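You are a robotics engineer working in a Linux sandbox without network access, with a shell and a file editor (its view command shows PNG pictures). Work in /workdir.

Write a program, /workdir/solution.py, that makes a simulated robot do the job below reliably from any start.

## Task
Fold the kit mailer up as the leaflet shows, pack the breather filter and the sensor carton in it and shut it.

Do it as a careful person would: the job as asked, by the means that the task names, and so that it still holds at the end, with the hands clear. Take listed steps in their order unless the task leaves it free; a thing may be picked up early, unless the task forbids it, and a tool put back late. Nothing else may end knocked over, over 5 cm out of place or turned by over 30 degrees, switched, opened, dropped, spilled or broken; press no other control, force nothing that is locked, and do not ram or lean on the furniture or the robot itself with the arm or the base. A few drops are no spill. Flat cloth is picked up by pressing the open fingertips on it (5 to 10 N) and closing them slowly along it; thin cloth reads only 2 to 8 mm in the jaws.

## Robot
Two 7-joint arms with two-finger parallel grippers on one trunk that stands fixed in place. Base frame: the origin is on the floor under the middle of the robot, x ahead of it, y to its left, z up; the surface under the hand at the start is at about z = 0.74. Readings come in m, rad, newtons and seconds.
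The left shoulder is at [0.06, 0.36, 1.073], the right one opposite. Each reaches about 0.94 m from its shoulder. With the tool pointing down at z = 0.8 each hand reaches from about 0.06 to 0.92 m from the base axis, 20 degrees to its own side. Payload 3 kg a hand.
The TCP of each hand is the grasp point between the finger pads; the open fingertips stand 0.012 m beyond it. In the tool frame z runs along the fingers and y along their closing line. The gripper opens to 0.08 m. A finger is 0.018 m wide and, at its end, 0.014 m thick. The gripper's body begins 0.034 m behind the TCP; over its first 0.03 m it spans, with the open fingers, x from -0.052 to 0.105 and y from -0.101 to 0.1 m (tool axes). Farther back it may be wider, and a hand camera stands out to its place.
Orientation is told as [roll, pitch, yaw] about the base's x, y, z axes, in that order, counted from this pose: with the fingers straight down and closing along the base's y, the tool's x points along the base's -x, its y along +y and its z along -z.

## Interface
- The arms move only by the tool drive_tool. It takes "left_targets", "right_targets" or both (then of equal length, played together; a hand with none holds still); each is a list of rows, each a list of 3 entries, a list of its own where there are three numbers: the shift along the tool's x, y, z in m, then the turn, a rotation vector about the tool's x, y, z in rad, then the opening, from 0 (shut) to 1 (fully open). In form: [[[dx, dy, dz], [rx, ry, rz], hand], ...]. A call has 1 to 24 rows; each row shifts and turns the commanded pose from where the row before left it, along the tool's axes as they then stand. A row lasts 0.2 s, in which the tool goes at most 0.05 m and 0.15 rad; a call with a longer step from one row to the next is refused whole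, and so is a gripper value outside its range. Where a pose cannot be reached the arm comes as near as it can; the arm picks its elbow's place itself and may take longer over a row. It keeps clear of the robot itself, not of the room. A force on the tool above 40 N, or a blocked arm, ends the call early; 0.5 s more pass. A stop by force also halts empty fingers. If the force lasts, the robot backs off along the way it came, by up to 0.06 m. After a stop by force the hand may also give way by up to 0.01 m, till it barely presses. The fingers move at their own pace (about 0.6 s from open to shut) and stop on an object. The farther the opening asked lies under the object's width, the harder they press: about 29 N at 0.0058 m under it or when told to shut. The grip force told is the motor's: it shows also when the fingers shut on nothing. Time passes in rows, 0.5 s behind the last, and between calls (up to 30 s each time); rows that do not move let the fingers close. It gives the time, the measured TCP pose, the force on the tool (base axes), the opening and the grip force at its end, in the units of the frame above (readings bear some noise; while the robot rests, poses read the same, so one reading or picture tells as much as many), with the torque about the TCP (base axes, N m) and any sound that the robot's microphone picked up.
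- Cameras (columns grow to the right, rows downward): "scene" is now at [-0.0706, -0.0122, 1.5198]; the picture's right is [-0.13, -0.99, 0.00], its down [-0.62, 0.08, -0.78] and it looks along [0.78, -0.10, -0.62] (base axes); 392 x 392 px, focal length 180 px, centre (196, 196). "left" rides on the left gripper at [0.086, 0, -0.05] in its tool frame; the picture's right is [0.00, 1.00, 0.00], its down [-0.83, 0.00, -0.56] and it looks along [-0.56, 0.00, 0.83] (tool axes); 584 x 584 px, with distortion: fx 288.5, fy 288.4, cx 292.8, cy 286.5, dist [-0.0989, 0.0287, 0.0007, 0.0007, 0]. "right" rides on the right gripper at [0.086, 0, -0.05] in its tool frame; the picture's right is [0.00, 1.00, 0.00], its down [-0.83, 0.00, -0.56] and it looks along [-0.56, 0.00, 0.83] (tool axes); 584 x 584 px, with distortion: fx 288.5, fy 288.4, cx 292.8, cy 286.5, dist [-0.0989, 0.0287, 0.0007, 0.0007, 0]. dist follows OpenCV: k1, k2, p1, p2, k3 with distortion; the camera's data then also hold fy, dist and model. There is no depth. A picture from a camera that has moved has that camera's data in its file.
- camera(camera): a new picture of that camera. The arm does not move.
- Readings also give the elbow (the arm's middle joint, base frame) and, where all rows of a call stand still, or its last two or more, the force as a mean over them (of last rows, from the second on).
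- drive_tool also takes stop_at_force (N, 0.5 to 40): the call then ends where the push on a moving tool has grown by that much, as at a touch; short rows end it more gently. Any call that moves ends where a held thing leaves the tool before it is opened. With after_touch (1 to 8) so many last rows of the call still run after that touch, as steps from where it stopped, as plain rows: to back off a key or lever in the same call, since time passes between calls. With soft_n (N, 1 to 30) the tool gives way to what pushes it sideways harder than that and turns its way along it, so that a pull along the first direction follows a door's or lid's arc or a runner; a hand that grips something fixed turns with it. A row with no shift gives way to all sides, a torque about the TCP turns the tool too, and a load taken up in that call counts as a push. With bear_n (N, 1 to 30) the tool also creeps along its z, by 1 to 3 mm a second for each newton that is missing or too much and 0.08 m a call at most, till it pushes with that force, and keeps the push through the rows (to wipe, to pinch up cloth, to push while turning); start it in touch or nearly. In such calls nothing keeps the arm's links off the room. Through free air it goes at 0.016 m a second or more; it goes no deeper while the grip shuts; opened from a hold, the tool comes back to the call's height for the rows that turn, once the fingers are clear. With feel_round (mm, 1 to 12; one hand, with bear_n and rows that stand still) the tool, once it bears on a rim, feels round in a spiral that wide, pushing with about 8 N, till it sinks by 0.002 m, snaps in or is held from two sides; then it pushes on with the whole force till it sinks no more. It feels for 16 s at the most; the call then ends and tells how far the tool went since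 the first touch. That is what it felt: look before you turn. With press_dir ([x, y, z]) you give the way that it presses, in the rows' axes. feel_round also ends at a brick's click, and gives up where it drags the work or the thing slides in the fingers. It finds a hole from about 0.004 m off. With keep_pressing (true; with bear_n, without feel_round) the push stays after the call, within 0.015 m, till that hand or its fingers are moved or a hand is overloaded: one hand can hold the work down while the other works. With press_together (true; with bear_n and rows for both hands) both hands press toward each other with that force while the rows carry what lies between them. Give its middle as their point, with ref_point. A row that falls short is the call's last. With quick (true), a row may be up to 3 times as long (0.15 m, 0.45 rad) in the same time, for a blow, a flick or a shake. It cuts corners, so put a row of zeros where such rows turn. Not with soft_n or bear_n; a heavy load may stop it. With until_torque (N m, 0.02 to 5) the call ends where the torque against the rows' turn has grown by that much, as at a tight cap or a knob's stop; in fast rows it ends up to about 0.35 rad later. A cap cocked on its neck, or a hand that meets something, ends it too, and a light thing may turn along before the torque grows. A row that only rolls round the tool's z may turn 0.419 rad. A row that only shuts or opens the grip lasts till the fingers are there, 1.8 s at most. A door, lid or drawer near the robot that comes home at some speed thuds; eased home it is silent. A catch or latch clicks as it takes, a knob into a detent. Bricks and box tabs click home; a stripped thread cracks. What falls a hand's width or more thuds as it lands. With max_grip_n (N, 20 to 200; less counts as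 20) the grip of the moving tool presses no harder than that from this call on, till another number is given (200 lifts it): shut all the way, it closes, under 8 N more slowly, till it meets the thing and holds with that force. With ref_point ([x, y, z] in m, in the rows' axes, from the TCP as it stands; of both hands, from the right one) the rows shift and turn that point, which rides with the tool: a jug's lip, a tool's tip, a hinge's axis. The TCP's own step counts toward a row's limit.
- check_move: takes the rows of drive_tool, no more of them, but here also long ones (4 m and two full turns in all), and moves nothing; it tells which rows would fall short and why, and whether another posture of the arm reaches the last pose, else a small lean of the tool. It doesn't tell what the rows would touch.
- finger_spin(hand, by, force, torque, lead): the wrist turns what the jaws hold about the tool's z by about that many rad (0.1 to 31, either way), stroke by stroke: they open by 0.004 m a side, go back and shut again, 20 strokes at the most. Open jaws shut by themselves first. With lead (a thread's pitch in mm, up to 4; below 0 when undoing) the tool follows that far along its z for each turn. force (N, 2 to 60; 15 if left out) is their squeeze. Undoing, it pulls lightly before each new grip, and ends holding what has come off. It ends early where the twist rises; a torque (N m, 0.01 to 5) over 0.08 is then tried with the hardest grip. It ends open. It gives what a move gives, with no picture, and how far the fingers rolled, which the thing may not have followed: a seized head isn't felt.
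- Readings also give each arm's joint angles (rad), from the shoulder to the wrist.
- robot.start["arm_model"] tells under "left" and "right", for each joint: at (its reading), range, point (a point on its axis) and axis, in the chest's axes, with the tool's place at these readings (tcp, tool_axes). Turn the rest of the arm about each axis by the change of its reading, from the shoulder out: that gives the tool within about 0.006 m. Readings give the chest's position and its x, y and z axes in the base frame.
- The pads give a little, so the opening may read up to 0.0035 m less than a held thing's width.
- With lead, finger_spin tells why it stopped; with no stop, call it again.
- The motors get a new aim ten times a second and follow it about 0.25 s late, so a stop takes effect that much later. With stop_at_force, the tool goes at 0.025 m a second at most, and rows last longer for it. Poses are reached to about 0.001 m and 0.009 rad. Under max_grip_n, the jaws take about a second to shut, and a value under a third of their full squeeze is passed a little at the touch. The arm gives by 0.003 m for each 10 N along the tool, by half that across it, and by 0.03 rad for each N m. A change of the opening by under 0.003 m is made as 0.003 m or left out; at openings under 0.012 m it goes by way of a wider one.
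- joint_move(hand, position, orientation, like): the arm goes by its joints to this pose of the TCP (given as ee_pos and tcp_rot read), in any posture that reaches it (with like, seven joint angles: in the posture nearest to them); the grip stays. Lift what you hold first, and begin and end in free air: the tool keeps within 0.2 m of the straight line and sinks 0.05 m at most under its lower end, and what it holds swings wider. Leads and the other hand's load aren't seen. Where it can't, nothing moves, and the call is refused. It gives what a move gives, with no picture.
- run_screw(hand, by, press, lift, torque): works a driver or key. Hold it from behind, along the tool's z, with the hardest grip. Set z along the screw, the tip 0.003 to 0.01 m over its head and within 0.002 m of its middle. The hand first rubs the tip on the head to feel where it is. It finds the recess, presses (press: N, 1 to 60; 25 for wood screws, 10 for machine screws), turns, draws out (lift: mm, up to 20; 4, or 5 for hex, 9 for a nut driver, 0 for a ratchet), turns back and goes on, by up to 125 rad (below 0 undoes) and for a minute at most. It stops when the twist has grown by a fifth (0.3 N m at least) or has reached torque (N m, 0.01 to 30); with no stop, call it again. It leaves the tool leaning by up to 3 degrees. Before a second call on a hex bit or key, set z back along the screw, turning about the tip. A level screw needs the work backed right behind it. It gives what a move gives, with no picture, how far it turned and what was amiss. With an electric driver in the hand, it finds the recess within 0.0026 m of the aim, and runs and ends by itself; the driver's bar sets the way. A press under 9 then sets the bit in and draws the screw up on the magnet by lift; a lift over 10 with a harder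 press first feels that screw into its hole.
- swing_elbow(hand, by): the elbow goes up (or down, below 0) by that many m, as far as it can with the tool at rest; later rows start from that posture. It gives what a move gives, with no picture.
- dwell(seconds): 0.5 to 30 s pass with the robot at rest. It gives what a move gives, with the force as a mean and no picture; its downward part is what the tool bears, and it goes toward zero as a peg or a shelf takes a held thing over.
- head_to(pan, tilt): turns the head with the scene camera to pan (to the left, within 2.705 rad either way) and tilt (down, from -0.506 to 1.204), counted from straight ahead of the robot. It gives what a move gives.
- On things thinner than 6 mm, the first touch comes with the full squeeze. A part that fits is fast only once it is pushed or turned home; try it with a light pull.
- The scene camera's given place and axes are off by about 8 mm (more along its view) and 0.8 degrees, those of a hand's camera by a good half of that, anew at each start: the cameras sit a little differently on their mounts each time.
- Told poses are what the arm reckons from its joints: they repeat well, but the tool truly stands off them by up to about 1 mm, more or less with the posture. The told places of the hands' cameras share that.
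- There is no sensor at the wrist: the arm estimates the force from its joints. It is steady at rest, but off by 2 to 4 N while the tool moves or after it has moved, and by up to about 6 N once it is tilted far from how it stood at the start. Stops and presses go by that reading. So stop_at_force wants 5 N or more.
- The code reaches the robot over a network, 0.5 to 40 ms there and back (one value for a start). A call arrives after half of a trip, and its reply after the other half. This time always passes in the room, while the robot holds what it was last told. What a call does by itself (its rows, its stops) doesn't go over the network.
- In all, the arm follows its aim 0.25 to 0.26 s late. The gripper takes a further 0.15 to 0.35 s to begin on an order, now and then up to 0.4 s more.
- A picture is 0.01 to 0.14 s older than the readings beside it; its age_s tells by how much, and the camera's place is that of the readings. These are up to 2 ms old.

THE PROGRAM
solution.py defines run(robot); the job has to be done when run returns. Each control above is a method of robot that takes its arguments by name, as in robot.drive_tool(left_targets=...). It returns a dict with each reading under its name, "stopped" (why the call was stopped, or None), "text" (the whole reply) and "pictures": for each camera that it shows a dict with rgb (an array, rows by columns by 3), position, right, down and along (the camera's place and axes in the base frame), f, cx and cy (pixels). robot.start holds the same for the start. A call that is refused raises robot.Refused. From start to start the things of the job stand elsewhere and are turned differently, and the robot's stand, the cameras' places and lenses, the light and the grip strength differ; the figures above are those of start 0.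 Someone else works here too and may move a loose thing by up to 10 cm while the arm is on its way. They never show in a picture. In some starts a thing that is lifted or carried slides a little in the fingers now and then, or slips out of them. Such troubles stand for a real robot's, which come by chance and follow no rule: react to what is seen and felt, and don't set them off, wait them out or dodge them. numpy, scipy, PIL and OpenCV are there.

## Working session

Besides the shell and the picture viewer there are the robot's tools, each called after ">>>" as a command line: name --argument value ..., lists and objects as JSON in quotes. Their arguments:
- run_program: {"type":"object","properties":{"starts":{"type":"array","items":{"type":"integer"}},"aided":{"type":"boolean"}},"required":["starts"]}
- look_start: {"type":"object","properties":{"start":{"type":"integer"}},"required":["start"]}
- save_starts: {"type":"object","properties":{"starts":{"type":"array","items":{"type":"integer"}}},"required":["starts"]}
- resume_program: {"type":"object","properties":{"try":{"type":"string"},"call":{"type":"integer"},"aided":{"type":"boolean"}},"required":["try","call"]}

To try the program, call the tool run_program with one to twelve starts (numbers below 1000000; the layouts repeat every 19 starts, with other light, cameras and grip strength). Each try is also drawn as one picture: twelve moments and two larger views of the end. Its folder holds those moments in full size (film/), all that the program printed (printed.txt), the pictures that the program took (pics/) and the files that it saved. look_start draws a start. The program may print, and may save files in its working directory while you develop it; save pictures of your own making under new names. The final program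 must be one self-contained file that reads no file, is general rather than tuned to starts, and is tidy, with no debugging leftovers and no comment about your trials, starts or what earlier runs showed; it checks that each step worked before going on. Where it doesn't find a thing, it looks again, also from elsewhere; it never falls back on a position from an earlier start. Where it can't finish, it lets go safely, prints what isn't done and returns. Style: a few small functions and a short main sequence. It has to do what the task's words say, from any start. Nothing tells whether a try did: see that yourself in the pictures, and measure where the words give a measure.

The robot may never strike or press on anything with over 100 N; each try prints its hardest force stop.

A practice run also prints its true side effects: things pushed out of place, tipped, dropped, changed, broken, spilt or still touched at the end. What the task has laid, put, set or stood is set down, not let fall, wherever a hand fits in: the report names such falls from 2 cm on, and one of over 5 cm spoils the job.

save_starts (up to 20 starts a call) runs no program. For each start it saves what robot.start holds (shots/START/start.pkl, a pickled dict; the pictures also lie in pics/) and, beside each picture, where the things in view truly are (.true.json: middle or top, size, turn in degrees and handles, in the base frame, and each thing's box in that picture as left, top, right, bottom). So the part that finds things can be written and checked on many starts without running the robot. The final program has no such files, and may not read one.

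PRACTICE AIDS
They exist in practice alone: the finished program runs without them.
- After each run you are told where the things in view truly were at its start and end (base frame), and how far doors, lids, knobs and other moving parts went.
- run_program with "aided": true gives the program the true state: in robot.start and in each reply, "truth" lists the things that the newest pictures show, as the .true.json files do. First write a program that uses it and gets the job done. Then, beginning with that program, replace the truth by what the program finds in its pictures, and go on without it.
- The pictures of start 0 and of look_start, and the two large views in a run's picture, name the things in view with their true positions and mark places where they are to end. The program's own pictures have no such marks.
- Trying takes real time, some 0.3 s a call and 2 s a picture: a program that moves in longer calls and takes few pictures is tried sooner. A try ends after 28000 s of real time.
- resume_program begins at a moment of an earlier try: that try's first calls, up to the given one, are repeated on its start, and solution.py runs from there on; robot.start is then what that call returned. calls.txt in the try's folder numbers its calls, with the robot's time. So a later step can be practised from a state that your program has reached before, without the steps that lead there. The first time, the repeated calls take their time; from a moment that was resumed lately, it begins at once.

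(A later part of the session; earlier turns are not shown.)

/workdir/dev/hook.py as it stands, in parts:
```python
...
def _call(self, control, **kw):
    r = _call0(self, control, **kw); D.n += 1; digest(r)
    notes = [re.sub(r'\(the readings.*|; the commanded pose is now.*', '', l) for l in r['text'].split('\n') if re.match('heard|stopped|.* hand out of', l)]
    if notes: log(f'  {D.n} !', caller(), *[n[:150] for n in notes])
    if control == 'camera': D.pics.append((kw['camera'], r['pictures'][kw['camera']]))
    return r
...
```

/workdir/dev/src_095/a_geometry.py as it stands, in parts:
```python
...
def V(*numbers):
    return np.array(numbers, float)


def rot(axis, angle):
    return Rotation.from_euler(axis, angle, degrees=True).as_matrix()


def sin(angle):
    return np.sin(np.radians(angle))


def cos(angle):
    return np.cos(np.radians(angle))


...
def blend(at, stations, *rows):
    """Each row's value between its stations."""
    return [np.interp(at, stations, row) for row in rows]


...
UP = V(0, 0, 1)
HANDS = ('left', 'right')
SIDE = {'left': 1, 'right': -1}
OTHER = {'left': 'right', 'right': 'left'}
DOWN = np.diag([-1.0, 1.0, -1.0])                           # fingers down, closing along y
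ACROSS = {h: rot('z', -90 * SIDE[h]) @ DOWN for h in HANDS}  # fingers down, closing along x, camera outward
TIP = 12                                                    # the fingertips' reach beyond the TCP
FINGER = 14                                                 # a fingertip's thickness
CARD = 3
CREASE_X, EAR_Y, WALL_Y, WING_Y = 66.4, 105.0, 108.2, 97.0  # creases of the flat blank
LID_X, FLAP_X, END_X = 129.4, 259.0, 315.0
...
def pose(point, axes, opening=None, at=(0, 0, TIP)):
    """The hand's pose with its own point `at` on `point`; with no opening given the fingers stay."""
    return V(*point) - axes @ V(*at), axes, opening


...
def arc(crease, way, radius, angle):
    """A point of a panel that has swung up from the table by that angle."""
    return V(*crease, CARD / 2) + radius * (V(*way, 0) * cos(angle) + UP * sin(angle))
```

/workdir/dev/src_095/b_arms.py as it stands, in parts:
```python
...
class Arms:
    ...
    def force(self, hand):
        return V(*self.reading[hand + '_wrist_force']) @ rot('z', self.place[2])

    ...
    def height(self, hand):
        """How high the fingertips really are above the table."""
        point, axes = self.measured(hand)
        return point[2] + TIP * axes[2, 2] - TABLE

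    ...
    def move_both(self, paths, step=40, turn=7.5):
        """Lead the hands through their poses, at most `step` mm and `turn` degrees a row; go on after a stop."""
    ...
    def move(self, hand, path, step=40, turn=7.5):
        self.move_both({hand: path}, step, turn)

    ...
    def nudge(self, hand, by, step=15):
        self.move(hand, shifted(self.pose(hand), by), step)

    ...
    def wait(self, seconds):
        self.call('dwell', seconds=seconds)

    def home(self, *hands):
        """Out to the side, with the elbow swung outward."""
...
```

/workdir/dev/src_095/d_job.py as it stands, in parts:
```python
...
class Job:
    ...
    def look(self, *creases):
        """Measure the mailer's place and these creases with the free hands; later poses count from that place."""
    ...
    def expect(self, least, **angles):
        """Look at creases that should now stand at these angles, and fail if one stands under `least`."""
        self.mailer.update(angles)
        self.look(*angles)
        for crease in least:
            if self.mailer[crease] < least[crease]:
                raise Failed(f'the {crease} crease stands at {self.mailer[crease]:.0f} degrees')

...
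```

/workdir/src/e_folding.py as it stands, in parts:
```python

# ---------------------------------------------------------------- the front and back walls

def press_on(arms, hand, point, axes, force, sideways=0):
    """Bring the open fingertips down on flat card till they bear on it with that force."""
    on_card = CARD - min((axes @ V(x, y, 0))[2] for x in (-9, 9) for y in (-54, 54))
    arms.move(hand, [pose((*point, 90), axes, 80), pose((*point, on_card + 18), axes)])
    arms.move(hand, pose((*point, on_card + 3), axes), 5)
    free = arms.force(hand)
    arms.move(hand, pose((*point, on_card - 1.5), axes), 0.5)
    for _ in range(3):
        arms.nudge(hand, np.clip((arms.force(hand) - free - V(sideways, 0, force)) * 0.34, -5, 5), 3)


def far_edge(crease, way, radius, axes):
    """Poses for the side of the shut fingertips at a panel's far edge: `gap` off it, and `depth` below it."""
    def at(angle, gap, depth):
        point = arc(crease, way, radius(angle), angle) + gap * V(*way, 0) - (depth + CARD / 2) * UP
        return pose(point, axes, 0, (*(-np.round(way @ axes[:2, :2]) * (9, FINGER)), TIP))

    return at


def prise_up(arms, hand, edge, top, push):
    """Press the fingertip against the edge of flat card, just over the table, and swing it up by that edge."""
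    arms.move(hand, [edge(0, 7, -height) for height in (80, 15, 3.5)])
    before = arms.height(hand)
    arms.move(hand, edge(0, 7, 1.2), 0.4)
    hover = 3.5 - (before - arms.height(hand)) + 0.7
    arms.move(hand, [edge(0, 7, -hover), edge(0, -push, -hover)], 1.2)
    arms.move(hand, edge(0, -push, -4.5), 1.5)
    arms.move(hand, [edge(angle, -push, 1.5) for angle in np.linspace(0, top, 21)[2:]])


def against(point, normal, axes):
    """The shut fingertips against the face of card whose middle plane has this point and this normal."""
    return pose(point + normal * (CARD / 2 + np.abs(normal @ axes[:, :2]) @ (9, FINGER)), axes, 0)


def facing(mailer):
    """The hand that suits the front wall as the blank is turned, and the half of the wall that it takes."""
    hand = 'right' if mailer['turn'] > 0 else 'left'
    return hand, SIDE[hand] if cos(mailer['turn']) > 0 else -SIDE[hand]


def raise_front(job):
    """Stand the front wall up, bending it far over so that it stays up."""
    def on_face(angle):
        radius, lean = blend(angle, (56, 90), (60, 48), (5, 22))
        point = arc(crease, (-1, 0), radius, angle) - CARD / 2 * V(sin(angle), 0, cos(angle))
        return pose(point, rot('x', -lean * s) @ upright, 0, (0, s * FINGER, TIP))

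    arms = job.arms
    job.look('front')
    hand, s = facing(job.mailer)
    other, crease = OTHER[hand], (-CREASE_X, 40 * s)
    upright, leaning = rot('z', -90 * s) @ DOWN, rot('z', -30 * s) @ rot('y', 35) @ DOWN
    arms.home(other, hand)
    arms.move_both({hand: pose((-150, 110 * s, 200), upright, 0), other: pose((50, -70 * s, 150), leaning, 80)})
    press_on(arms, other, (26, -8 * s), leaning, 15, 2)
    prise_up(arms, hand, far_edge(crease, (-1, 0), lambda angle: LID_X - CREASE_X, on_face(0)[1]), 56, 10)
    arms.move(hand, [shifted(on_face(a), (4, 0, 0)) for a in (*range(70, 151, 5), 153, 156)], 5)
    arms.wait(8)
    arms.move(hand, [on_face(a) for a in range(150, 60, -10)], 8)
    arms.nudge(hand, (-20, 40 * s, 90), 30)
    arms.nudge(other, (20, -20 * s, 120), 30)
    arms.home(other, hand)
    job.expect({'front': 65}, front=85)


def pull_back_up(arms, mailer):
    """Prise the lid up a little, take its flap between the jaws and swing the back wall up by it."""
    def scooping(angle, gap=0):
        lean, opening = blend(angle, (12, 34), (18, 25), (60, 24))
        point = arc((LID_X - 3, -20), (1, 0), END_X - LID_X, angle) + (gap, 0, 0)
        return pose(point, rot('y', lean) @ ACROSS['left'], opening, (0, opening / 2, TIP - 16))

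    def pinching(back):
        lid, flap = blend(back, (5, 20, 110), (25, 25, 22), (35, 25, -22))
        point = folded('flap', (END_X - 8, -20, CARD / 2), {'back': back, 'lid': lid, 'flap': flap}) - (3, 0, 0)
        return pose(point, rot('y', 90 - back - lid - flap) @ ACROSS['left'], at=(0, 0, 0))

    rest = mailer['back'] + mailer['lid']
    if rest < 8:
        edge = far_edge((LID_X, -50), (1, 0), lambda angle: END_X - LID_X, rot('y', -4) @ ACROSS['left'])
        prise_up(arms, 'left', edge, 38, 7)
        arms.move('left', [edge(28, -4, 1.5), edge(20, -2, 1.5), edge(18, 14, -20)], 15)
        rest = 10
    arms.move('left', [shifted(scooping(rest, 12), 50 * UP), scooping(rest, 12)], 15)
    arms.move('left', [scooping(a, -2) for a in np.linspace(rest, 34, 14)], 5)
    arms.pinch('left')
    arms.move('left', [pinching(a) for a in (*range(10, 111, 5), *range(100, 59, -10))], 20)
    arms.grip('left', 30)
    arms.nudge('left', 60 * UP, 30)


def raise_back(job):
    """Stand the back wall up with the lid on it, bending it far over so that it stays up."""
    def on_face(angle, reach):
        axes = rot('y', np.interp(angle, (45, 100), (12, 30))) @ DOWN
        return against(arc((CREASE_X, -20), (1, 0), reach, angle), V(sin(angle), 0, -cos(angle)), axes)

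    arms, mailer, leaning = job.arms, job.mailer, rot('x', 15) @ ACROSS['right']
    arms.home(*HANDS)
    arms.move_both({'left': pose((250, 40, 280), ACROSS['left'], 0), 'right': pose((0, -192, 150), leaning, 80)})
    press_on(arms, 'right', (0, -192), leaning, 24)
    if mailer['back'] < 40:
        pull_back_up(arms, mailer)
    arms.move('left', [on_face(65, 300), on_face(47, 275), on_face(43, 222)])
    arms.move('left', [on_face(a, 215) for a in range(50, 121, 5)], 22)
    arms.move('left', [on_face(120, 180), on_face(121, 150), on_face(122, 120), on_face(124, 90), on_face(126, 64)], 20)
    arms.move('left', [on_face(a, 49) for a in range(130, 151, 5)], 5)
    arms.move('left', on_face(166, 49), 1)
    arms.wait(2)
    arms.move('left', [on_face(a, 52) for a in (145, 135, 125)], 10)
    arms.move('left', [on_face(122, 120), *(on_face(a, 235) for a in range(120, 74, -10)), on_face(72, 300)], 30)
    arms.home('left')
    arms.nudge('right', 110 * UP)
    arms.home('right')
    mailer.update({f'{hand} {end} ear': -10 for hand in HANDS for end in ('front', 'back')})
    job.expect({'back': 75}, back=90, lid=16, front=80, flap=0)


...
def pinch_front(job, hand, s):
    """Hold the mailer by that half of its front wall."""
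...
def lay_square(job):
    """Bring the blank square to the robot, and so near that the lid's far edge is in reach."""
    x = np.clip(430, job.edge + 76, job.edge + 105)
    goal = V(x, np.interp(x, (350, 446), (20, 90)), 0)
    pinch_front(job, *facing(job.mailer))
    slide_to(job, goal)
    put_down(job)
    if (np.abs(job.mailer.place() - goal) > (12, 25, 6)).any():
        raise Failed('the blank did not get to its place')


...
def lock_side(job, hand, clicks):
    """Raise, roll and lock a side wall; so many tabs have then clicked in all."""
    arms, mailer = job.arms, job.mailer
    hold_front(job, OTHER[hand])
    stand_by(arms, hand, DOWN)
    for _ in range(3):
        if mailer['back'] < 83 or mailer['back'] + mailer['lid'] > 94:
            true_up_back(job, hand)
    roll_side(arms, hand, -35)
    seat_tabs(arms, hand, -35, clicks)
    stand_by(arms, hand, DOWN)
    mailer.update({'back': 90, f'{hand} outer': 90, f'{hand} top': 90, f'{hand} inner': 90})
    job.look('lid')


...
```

```bash
cd /workdir && for f in runs/0[0-9][0-9]*/log.txt; do n=$(grep -c "passed its limit" $f); if [ $n -gt 0 ]; then echo "== $f"; grep -A1 "passed its limit" $f | sed 's/the force on the tool passed its limit//; s/(the readings.*//' | grep -v '^--' | cut -c1-175 | head -6; fi; done | head -150
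```

```text
== runs/016_start0/log.txt
   ! stops so far: 1, the hardest at 57 N stopped in row 3 (right hand):  at 57 N 
44/51s a45  | [-8.  0.  2.] 1 t0 | l [321.7  42.1  34.4] F[-0. -1.  1.]
== runs/021_start0/log.txt
   ! stopped in row 10 (left hand):  at 46 N 
[0.5115, 0.2099, 0.9025] [-0.009, -0.056, -2.47]
== runs/022_start0/log.txt
   ! stopped in row 4 (left hand):  at 40 N 
21/22s   in -18  | [17. -1.  1.] -1 t0 | l [-125.2   45.2    1.2] F[-1. -1. -0.]
   ! left hand out of reach, approached as far as the arm can: row 3 (row 3: the arm would meet the other arm; short by 0.03 m and 0.0 rad) the left forearm leant on something
   hands (-22, (0, 0)) 0
== runs/025_start0/log.txt
   ! stopped in row 3 (right hand):  at 108 N 
3/128s STOP fw=88 lfe=-20 rfe=-20 tf=89 | [-1. -0.  1.] 0 t0 | l [258.7  30.9  37.7] F[ 1. -0.  2.] | r [-29.7 -33.2   3.5] F[-2.  1.  2.]
== runs/026_start0/log.txt
   ! stopped in row 1 (right hand):  at 40 N 
17/152s STOP bw=24 fw=88 lfe=-20 rfe=-20 tf=32 | [-3. -3.  1.] 0 t0 | l [258.7  32.  109.8] F[-1. -1.  0.] | r [-28.6 -30.8   3.5] F[-0.  0. -1.]
== runs/028_start0/log.txt
   ! stopped in row 2 (right hand):  at 40 N 
12/142s STOP bw=79 fw=88 lfe=-20 lid=7 rfe=-20 tf=-17 | [-11.  -3.   2.] 0 t0 | l [ 88.5  28.8 227. ] F[ 1. -1. -0.] | r [-27.3 -30.7   3.4] F[-2. -0.  2.]
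== runs/032_start0/log.txt
   ! stopped in row 1 (left hand):  at 40 N 
28/39s STOP fw=88 | [-1.  1.  2.] 0 t0 | l [-69.2  55.7  47.8] F[ 0. -1.  0.] | r [ 167.7 -260.1  150.4] F[2. 0. 1.]
== runs/038_start0/log.txt
   ! stopped in row 6 (left hand):  at 120 N 
29/195s STOP low=8 lwt=8 | [ 1. -1.  2.] -0 t0 | l [-35.1 273.7   6.3] F[1. 0. 0.]
== runs/039_start0/log.txt
   ! stopped in row 6 (left hand):  at 50 N 
7/209s STOP lbe=92 liw=83 lwt=17 | [ 2. -2.  1.] -0 t0 | l [-31.4  93.   64.2] F[2. 1. 5.]
== runs/045_start0/log.txt
   ! stopped in row 13 (left hand):  at 59 N 
9/14s STOP  | [20. -1.  2.] 20 t0 | l [-52.3 161.8   3.4] F[-1. -1.  2.]  | r [  85.1 -180.8    3.3] F[-5. -3. 14.] 
== runs/049_start0/log.txt
   ! stopped in row 5 (left hand):  at 55 N 
34/214s STOP  | [ 2. -2.  2.] 0 t0 | l [-34.3 259.5   0.3] F[-0.  0. -0.] sw48 q-1.5,0.8,1.1
== runs/050_start0/log.txt
   ! stopped in row 4 (left hand):  at 40 N 
3/216s STOP  | [0. 0. 2.] 0 t0 | l [-35.1 259.9   0.7] F[-0. -0.  1.] sw48 q-1.5,0.8,1.1 | r [-67.6 -74.2  43.2] F[ 0. -1.  0.] sw39 q-1.2,0.4,-0.2
== runs/057_start0/log.txt
   ! stopped in row 24 (right hand):  at 40 N 
13/397s STOP bw=91 lid=-2 | [-84.  78.   2.] -21 t0 | l [  0.1 384.8 217.9] F[-1.  0. -0.] sw51 q-1.0,1.2,0.6 | r [  0.8 -40.9  95.4] F[-1.  1.  3.] sw45 q-1.0,0.9,1.2
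   ! stopped in row 3 (right hand):  at 61 N 
15/400s STOP  | [-86.  66.   2.] -19 t0 | l [  0.2 385.1 217.7] F[ 1. -1. -1.] sw51 q-1.0,1.2,0.6 | r [  0.8 -39.4  82.7] F[-0.  1. -1.] sw45 q-1.0,0.9,1.2 r.l6/tf=12
   ! stopped in row 3 (right hand):  at 60 N 
17/402s STOP  | [-89.  66.   2.] -16 t0 | l [  0.2 385.5 217.6] F[ 1. -1. -0.] sw51 q-1.0,1.2,0.6 | r [  1.8 -37.2  77.3] F[-0.  2. -0.] sw46 q-1.0,0.9,1.2 r.l6/tf=5
== runs/066_start0/log.txt
  55 ! trial:1200 stopped in row 5 (left hand):  at 40 N 
  55 trial:1200 @[524.4  50.6  -3.3] l[21.  1.  3.] F[-0.  1. -0.]
  74 ! trial:1200 stopped in row 2 (left hand):  at 40 N 
  74 trial:1200 @[516.2  52.   -5.3] l[9. 0. 3.] F[ 0. -0.  1.]
  106 ! trial:1200 stopped in row 4 (left hand):  at 40 N 
  106 trial:1200 @[514.8  52.8  -4.8] l[15. -0.  4.] F[1. 0. 0.]
== runs/068_start0/log.txt
  108 ! trial:1198 stopped in row 4 (right hand):  at 40 N 
RESULT right flat 1.5 -N 2.7>0.3 -N 2.7>0.4 -N 2.9>0.4 -N 2.7>0.4 40N 3.0>0.5
  126 ! trial:1198 stopped in row 11 (right hand):  at 40 N 
RESULT right flat 0.3 40N 2.9>0.4 40N 2.3>0.4 40N 2.7>0.3 40N 2.3>0.2 40N 3.3>0.3
== runs/069_start0/log.txt
  52 ! prise_up:637 stopped in row 10 (left hand):  at 46 N 
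  52 prise_up:637 @[533.   49.   -3.3] l[-146.   47.    1.] F[-0. -0. -1.]
== runs/070_start0/log.txt
  52 ! prise_up:638 stopped in row 3 (right hand):  at 40 N 
  52 prise_up:638 @[534.2  49.8  -3.8] l[-139.   56.    1.] F[0. 0. 1.]
== runs/072_start10/log.txt
  50 ! prise_up:637 stopped in row 15 (left hand):  at 40 N 
  51 ! prise_up:637 stopped in row 8 (left hand):  at 40 N 
  51 prise_up:637 @[527.4  44.2 179.2] l[ 29. -21.   9.] F[ 2. -1.  4.] r[-137.   56.    2.] F[-1.  0.  0.]
== runs/072_start13/log.txt
  52 ! prise_up:639 stopped in row 8 (left hand):  at 40 N 
  52 prise_up:639 @[538.8  54.   31.8] r[-134.  -55.   17.] F[-0.  0.  1.]
== runs/072_start7/log.txt
  50 ! prise_up:637 stopped in row 17 (right hand):  at 40 N 
  50 prise_up:637 @[395.4  12.  -29.7] l[-140.   56.    1.] F[-1.  0. -0.]
  53 ! prise_up:639 stopped in row 13 (right hand):  at 54 N 
  53 prise_up:639 front=8 l[-128.   55.   32.] F[-3.  2. -0.]
  54 ! prise_up:639 stopped in row 8 (right hand):  at 40 N 
  54 prise_up:639 @[393.6   9.4 -29.5] l[-114.   54.   44.] F[-3.  1.  0.] r[ 31. -19.   8.] F[0. 0. 3.]
== runs/073_start13/log.txt
  50 ! prise_up:637 stopped in row 15 (left hand):  at 40 N 
  53 prise_up:639 front=53 r[-113.  -40.   52.] F[-10.  -1.   5.]
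== runs/073_start7/log.txt
  50 ! prise_up:637 stopped in row 6 (left hand):  at 40 N 
  52 ! prise_up:638 stopped in row 2 (right hand):  at 40 N 
  52 prise_up:638 @[394.4  11.6 -29.5] l[-141.   41.    1.] F[-2.  1.  2.]
== runs/074_start0/log.txt
  139 ! trial:1194 stopped in row 10 (right hand):  at 40 N 
  139 trial:1194 @[518.   46.   -4.6] l[-140.   43.    1.] F[ 1. -1. -1.]
  352 ! trial:1194 stopped in row 4 (left hand):  at 40 N 
  353 ! trial:1194 stopped in row 12 (right hand):  at 43 N 
  353 trial:1194 @[499.6  42.   -9.4] l[-140.   43.    1.] F[ 0. -0. -0.] r[27. -7.  8.] F[-0. -1.  3.]
  354 ! trial:1194 stopped in row 12 (right hand):  at 41 N 
== runs/075_start0/log.txt
  104 ! raise_back:700 stopped in row 13 (left hand):  at 43 N 
  104 raise_back:700 rw=-18 lw=-18 front=48 flap=-19 @[465.2  79.4  -1.5] l[ 21. -54.  27.] F[-1. -2.  3.]
== runs/089_start0/log.txt
  243 ! roll_side:924 stopped in row 2 (left hand):  at 42 N 
  243 roll_side:924 lt=8 @[528.8  -1.4  -0.5] t2 l[-31. 146. 109.] F[0. 8. 2.]
  244 ! roll_side:924 stopped in row 5 (left hand):  at 48 N 
  244 roll_side:924 lo=67 lt=5 li=4 lid=1 lw=7 @[529.2  -6.   -1.6] l[-29. 140. 112.] F[ 1. -1.  0.] r[-65. -72.  41.] F[-1. -0. -0.] w3/29
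== runs/092_start0/log.txt
  328 ! take_hold:762 stopped in row 5 (right hand):  at 143 N 
  328 take_hold:762 @[529.6  50.   -2.8] r[ 107. -202.    3.] F[-3. -1.  1.]
== runs/096_start10/log.txt
  50 ! prise_up:663 stopped in row 14 (left hand):  at 40 N 
  52 prise_up:664 front=3 r[-140.   40.    6.] F[-10.  -2.   1.]
== runs/096_start18/log.txt
  50 ! prise_up:663 stopped in row 17 (left hand):  at 40 N 
  53 prise_up:665 front=57 r[-111.  -41.   54.] F[-12.  -3.  10.]
== runs/096_start7/log.txt
  51 ! prise_up:664 stopped in row 2 (right hand):  at 40 N 
  53 prise_up:665 front=54 @[395.   11.6 -29.3] l[-112.   40.   52.] F[-14.   3.   7.]
== runs/096_start8/log.txt
  50 ! prise_up:663 stopped in row 14 (right hand):  at 40 N 
  53 prise_up:665 front=54 l[-113.   39.   52.] F[-10.   1.   8.]
== runs/097_start8/log.txt
  50 ! prise_up:663 stopped in row 16 (right hand):  at 40 N 
  50 prise_up:663 @[ 445.6 -104.4  -33.3] l[-141.   41.    1.] F[ 1. -2.  0.]
  54 ! raise_front:695 stopped in row 3 (right hand):  at 53 N 
  54 raise_front:695 front=26 @[ 456.  -109.2  -35.6] l[-108.   42.   53.] F[ 1. -1. -0.]
== runs/098_start8/log.txt
  58 ! probe:1265 stopped in row 12 (right hand):  at 40 N 
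  59 probe:1265 @[ 445.6 -104.4  -33.3] l[-139.   20.    1.] F[-11.   0.   1.] r[26. -6.  8.] F[ 2.  8. 30.]
  107 ! probe:1265 stopped in row 13 (right hand):  at 40 N 
  107 probe:1265 @[ 462.8 -123.   -38.4] l[-140.   20.    1.] F[ 0. -1. -1.]
== runs/099_start8/log.txt
  52 ! prise_up:665 stopped in row 11 (right hand):  at 40 N 
  52 prise_up:665 front=4 @[ 449.  -107.4  -34.6] l[-130.   40.   27.] F[ 0. -2. -1.]
```

```bash
cd /workdir && grep -h "RESULT" runs/06[5-9]*/log.txt runs/07[0-5]*/log.txt | cut -c1-200; sed -n '/^def trial/,/^STEPS/p' runs/074_start0/solution.py | head -50
```

```text
RESULT flat4 [20.2  0.8 -0.4] [ 2.3 -0.1  4.5] [ 0.2 -1.2  0.7]
RESULT flat22 [15.2  0.4 -0.2] [-0.5  0.6 -0.1] [-0.4  0.4  0.1]
RESULT slow [14.8 -0.   0.2] [ 4.2  0.9 10.8] [ 0.2 -1.   1.8]
RESULT fast [ 7.2 -1.   0. ] [ 0.2 -0.3  1.3] [ 0.   1.6 -0.1]
RESULT lean [22.2  0.4 -0.6] [ 3.1 -0.3  9.2] [ 0.4 -1.8  1.3]
RESULT down [32.6 -1.   0.2] [-2.8 -0.2  9. ] [-2.2 -0.8  1.7]
RESULT bear [22.4  0.4 -0.2] [ 3.7 -0.3  8.9] [ 0.6 -1.8  0.8]
RESULT shut [14.2 -1.8 -0.2] [0.8 0.1 0. ] [-0.6  0.4  0. ]
RESULT left flat 0.7 -N 1.4>0.5 -N 1.7>0.3 -N 2.1>0.4 -N 1.5>0.3
RESULT left flat 0.3 -N 1.6>0.2 -N 1.7>0.6 -N 1.8>0.4 -N 1.7>0.3
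RESULT left flat 0.12 -N 1.5>0.5 -N 1.4>0.3 -N 1.7>0.5 -N 2.0>0.6
RESULT left tilt 0.7 -N 2.2>1.3 -N 2.2>1.5 -N 2.6>1.3 -N 2.5>1.5
RESULT left tilt 0.3 -N 2.5>1.3 -N 2.7>1.4 -N 2.8>1.0 -N 3.2>1.4
RESULT left tilt 0.12 -N 2.9>1.1 -N 2.7>1.2 -N 2.5>1.3 -N 3.1>1.0
RESULT right flat 0.7 -N 1.8>0.4 -N 1.8>0.3 -N 1.7>0.5 -N 2.6>0.6
RESULT right flat 0.3 -N 1.3>0.4 -N 1.8>0.2 -N 1.8>0.4 -N 1.8>0.5
RESULT right flat 0.12 -N 1.6>0.1 -N 1.8>0.7 -N 1.1>0.4 -N 2.0>0.1
RESULT right tilt 0.7 -N 3.2>1.3 -N 2.9>1.1 -N 2.5>1.1 -N 3.0>1.2
RESULT right tilt 0.3 -N 3.2>1.2 -N 2.9>1.3 -N 2.7>1.2 -N 2.4>1.2
RESULT right tilt 0.12 -N 2.9>1.2 -N 2.8>1.2 -N 3.4>1.2 -N 2.9>1.2
RESULT left flat 1.5 -N 2.7>0.5 -N 2.4>0.3 -N 2.4>0.4 -N 2.5>0.4 -N 3.7>0.4
RESULT left flat 0.7 -N 2.5>0.5 -N 2.5>0.3 -N 2.2>0.4 -N 2.4>0.4 -N 2.3>0.4
RESULT left flat 0.3 -N 2.2>0.4 -N 2.4>0.2 -N 2.2>0.5 -N 2.3>0.4 -N 2.3>0.4
RESULT left tilt 1.5 -N 2.1>1.2 -N 2.1>1.2 -N 2.2>1.2 -N 2.1>1.3 -N 2.9>1.3
RESULT left tilt 0.7 -N 2.5>1.2 -N 2.1>1.2 -N 2.1>1.2 -N 1.9>1.2 -N 2.1>1.0
RESULT left tilt 0.3 -N 2.0>0.9 -N 2.3>1.1 -N 1.9>1.2 -N 2.2>1.1 -N 2.2>1.0
RESULT right flat 1.5 -N 2.7>0.3 -N 2.7>0.4 -N 2.9>0.4 -N 2.7>0.4 40N 3.0>0.5
RESULT right flat 0.7 40N 2.5>0.3 40N 2.9>0.2 40N 2.9>0.2 40N 2.7>0.5 40N 3.1>0.1
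RESULT right flat 0.3 40N 2.9>0.4 40N 2.3>0.4 40N 2.7>0.3 40N 2.3>0.2 40N 3.3>0.3
RESULT right tilt 1.5 40N 3.4>1.1 40N 4.1>1.2 40N 4.1>1.2 40N 3.9>1.3 40N 4.0>1.2
RESULT right tilt 0.7 40N 3.4>1.3 40N 3.7>1.2 40N 3.4>1.1 40N 3.3>1.4 40N 3.4>1.3
RESULT right tilt 0.3 40N 3.4>1.2 40N 3.5>1.4 40N 3.3>1.3 40N 3.4>1.3 40N 3.1>1.1
RESULT A | | z1.3 a4 d[-2.2 -0.1 -0.1] | | z1.1 a5 d[-2.4 -1.  -0.2] | | z1.1 a4 d[-2.4 -0.8 -0.3] | | z0.9 a4 d[-1.8 -1.  -0.2] | | z1.0 a5 d[-1.8  0.8 -0.1] | | z1.0 a5 d[-1.6 -0.6 -0.2] | | z1.0 a5
RESULT B | | z0.9 a5 d[-1.4 -0.6 -0.7] | | z1.0 a5 d[-1.6 -0.4 -0.3] | | z1.0 a5 d[-1.2 -0.2 -0.3] | | z0.9 a4 d[-1.8 -0.4 -0.2] | | z0.9 a4 d[-2.   0.  -0.6] | | z1.0 a5 d[-1.  -0.4  0.1] | | z1.0 a5
def trial(job):
    arms = job.arms; s = 1
    job.view('scene'); arms.home(*HANDS)
    stops = []
    c0 = Arms.call
    def call(self, control, **kw):
        r = c0(self, control, **kw)
        m = re.search(r'stopped in row \d+ \((\w)\w+ hand\).*? at (\d+) N', r['text'])
        if m: stops.append(m[1] + m[2])
        return r
    Arms.call = call
    for tag, phi, lean, hp, opening in (('A', 0, 38, (25, -5), 80), ('B', 30, 35, (26, -8), 80), ('C', 30, 35, (26, -8), 56), ('D', 0, 38, (25, -50), 80)):
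        leaning = rot('z', -phi) @ rot('y', lean) @ DOWN; axes = rot('x', -4) @ ACROSS['left']
        at = lambda gap, z: pose((-129.4 - gap, 42, z), axes, 0, (0, FINGER, TIP))
        out = []
        for k in range(8):
            job.view('scene'); arms.place = D.place.copy(); p0 = D.place.copy(); stops.clear()
            on_card = CARD + 9 * sin(lean)
            arms.move_both({'left': at(7, 40), 'right': pose((*hp, 40), leaning, opening)})
            arms.move('right', pose((*hp, on_card + 3), leaning), 8)
            free = arms.force('right')
            arms.move('right', pose((*hp, on_card - 1.5), leaning), 1)
            for _ in range(3):
                arms.nudge('right', np.clip((arms.force('right') - free - V(4, 0, 24)) * 0.34, -5, 5), 3)
            stops.append('|')
            arms.move('left', at(7, 3.5), 8); arms.move('left', at(7, 1.0), 1)
            arms.move('left', at(-7, 1.0), 1.5); z = arms.height('left'); stops.append('|')
            arms.move('left', at(-7, 7), 1.5); a = D.A.get('front')
            arms.move('left', at(7, 7), 4)
            arms.nudge('right', 15 * UP, 4)
            out.append(f"{' '.join(stops)} z{z:.1f} a{a:.0f} d{dplace(D.place, p0)}")
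        log('RESULT', tag, *out)
        arms.nudge('right', 40 * UP); arms.nudge('left', 40 * UP)
STEPS = STEPS[:3] + (('trial', trial),)
```

```bash
cd /workdir && grep -h "RESULT" runs/074*/log.txt | sed 's/ z[0-9.]* a[0-9]* d\[[^]]*\]/;/g'; sed -n '/^def trial/,/^STEPS/p' runs/066_start0/solution.py | head -40; grep -c "" runs/066_start0/log.txt; grep "RESULT\| ! " runs/066_start0/log.txt | cut -c1-90
```

```text
RESULT A | |; | |; | |; | |; | |; | |; | |; | r40 |;
RESULT B | |; | |; | |; | |; | |; | |; | |; | |;
def trial(job):
    arms = job.arms
    job.look()
    arms.nudge('right', (0, -100, 0), 40)
    k = 1
    for tag, axes, g, force, step, opts in (
        ('flat4', ACROSS['left'], 80, 4, 8, {}), ('flat22', ACROSS['left'], 80, 22, 8, {}), ('slow', ACROSS['left'], 80, 10, 2, {}), ('fast', ACROSS['left'], 80, 10, 25, {}),
        ('lean', rot('x', -20) @ ACROSS['left'], 80, 10, 8, {}), ('down', DOWN, 80, 10, 8, {}), ('bear', ACROSS['left'], 80, 8, 8, dict(bear_n=8)), ('shut', ACROSS['left'], 0, 8, 8, {})):
        arms.place = V(*D.place[:2], 0)
        if g == 0:
            arms.move('left', [pose((0, 0, 40), axes, 0), pose((0, 0, 7), axes, 0)], 10); arms.move('left', pose((0, 0, 0), axes, 0), 0.5)
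        else: press_on(arms, 'left', (0, 0), axes, force)
        p0 = D.place.copy(); k = -k
        arms.attempt('left', shifted(arms.pose('left'), (40 * k, 0, 0)), step, **opts); p1 = D.place.copy(); F = arms.force('left')
        p, R, _ = arms.pose('left')
        arms.drive({'left': arms.in_base((p, rot('z', 20 * k) @ R, None))}, step, step / 2.7, **opts)
        log('RESULT', tag, (p1 - p0) * k, F, (D.place - p1) * k)
        arms.settle('left'); arms.nudge('left', 30 * UP)
STEPS = STEPS[:3] + (('trial', trial),)
25
RESULT flat4 [20.2  0.8 -0.4] [ 2.3 -0.1  4.5] [ 0.2 -1.2  0.7]
  55 ! trial:1200 stopped in row 5 (left hand): the force on the tool passed its limit at 
RESULT flat22 [15.2  0.4 -0.2] [-0.5  0.6 -0.1] [-0.4  0.4  0.1]
RESULT slow [14.8 -0.   0.2] [ 4.2  0.9 10.8] [ 0.2 -1.   1.8]
  74 ! trial:1200 stopped in row 2 (left hand): the force on the tool passed its limit at 
RESULT fast [ 7.2 -1.   0. ] [ 0.2 -0.3  1.3] [ 0.   1.6 -0.1]
RESULT lean [22.2  0.4 -0.6] [ 3.1 -0.3  9.2] [ 0.4 -1.8  1.3]
RESULT down [32.6 -1.   0.2] [-2.8 -0.2  9. ] [-2.2 -0.8  1.7]
RESULT bear [22.4  0.4 -0.2] [ 3.7 -0.3  8.9] [ 0.6 -1.8  0.8]
  106 ! trial:1200 stopped in row 4 (left hand): the force on the tool passed its limit at
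RESULT shut [14.2 -1.8 -0.2] [0.8 0.1 0. ] [-0.6  0.4  0. ]
```

```bash
cd /workdir && python3 - <<'E'
p='src/e_folding.py'; s=open(p).read()
a=s.index("def press_on("); b=s.index("def far_edge(")
s=s[:a]+'''def hold_down(arms, hand, s):
    """Bring the open fingertips down on the flat side wall at that side till they bear on it firmly."""
    def at(height):
        return pose((0, 192 * s, CARD + 9 * sin(15) + height), rot('x', -15 * s) @ rot('z', -90 * s) @ DOWN, 80)

    arms.move(hand, [at(145), at(85), at(18)])
    arms.move(hand, at(3), 5)
    free = arms.force(hand)
    arms.move(hand, at(-1.5), 0.5)
    for _ in range(3):
        arms.nudge(hand, np.clip((arms.force(hand) - free - 24 * UP) * 0.34, -5, 5), 3)


'''+s[b:]
a=s.index("def prise_up("); b=s.index("def against(")
s=s[:a]+'''def prise_up(arms, hand, edge, rest, top):
    """Press the fingertip against a panel's far edge, just over the table if it lies flat, and swing it up."""
    if rest < 6:
        arms.move(hand, [edge(0, 7, -height) for height in (80, 15, 3.5)])
        before = arms.height(hand)
        arms.move(hand, edge(0, 7, 1.2), 0.4)
        hover = 3.5 - (before - arms.height(hand)) + 0.7
        arms.move(hand, [edge(0, 7, -hover), edge(0, -PUSH, -hover)], 1.2)
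        arms.move(hand, edge(0, -PUSH, -4.5), 1.5)
    else:
        arms.move(hand, [edge(rest, 12, -60), edge(rest, 12, 3)], 20)
        arms.move(hand, edge(rest, -PUSH, 3), 1.5)
    arms.move(hand, [edge(angle, -PUSH, 1.5) for angle in np.linspace(rest, max(rest, top), 21)[2:]])


'''+s[b:]
a=s.index("def facing("); b=s.index("def pull_back_up(")
s=s[:a]+'''def raise_front(job):
    """Stand the front wall up, bending it far over so that it stays up."""
    def on_face(angle):
        radius, lean = blend(angle, (56, 90), (60, 48), (5, 22))
        point = arc(crease, (-1, 0), radius, angle) - CARD / 2 * V(sin(angle), 0, cos(angle))
        return pose(point + (2, 0, 0), rot('x', -lean * s) @ upright, 0, (0, s * FINGER, TIP))

    arms, mailer = job.arms, job.mailer
    job.look('front')
    s = 1 if sin(mailer['turn']) > 0 else -1
    hand = 'right' if sin(mailer['turn']) > s * cos(mailer['turn']) else 'left'
    crease, upright = (-CREASE_X, -50 * s), rot('z', -90 * s) @ DOWN
    arms.home(*HANDS)
    hold_down(arms, OTHER[hand], -s)
    arms.move(hand, pose((-150, 60 * s, 200), upright, 0))
    prise_up(arms, hand, far_edge(crease, (-1, 0), lambda angle: LID_X - CREASE_X, on_face(0)[1]), mailer['front'], 56)
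    arms.move(hand, [on_face(a) for a in (*range(70, 151, 5), 153, 156)], 5)
    arms.wait(8)
    arms.move(hand, [on_face(a) for a in range(150, 60, -10)], 8)
    arms.nudge(hand, (-20, 40 * s, 90), 30)
    arms.nudge(OTHER[hand], 120 * UP, 30)
    arms.home(*HANDS)
    job.expect({'front': 65}, front=85)


'''+s[b:]
s=s.replace("        prise_up(arms, 'left', edge, 38, 7)\n","        prise_up(arms, 'left', edge, 0, 38)\n")
s=s.replace("""    arms, mailer, leaning = job.arms, job.mailer, rot('x', 15) @ ACROSS['right']
    arms.home(*HANDS)
    arms.move_both({'left': pose((250, 40, 280), ACROSS['left'], 0), 'right': pose((0, -192, 150), leaning, 80)})
    press_on(arms, 'right', (0, -192), leaning, 24)
""","""    arms, mailer = job.arms, job.mailer
    arms.home(*HANDS)
    hold_down(arms, 'right', -1)
    arms.move('left', pose((250, 40, 280), ACROSS['left'], 0))
""")
s=s.replace("""    pinch_front(job, *facing(job.mailer))
""","""    hand = 'right' if job.mailer['turn'] > 0 else 'left'
    pinch_front(job, hand, SIDE[hand] * np.sign(cos(job.mailer['turn'])))
""")
s=s.replace("""the front and back walls

""","""the front and back walls

PUSH = 7  # how far past an edge the hand is aimed, to press on it


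""")
open(p,'w').write(s)
E
./mk2 last=6 v=front; grep -n "press_on\|facing" src/*.py
```

```text
(no output)
```

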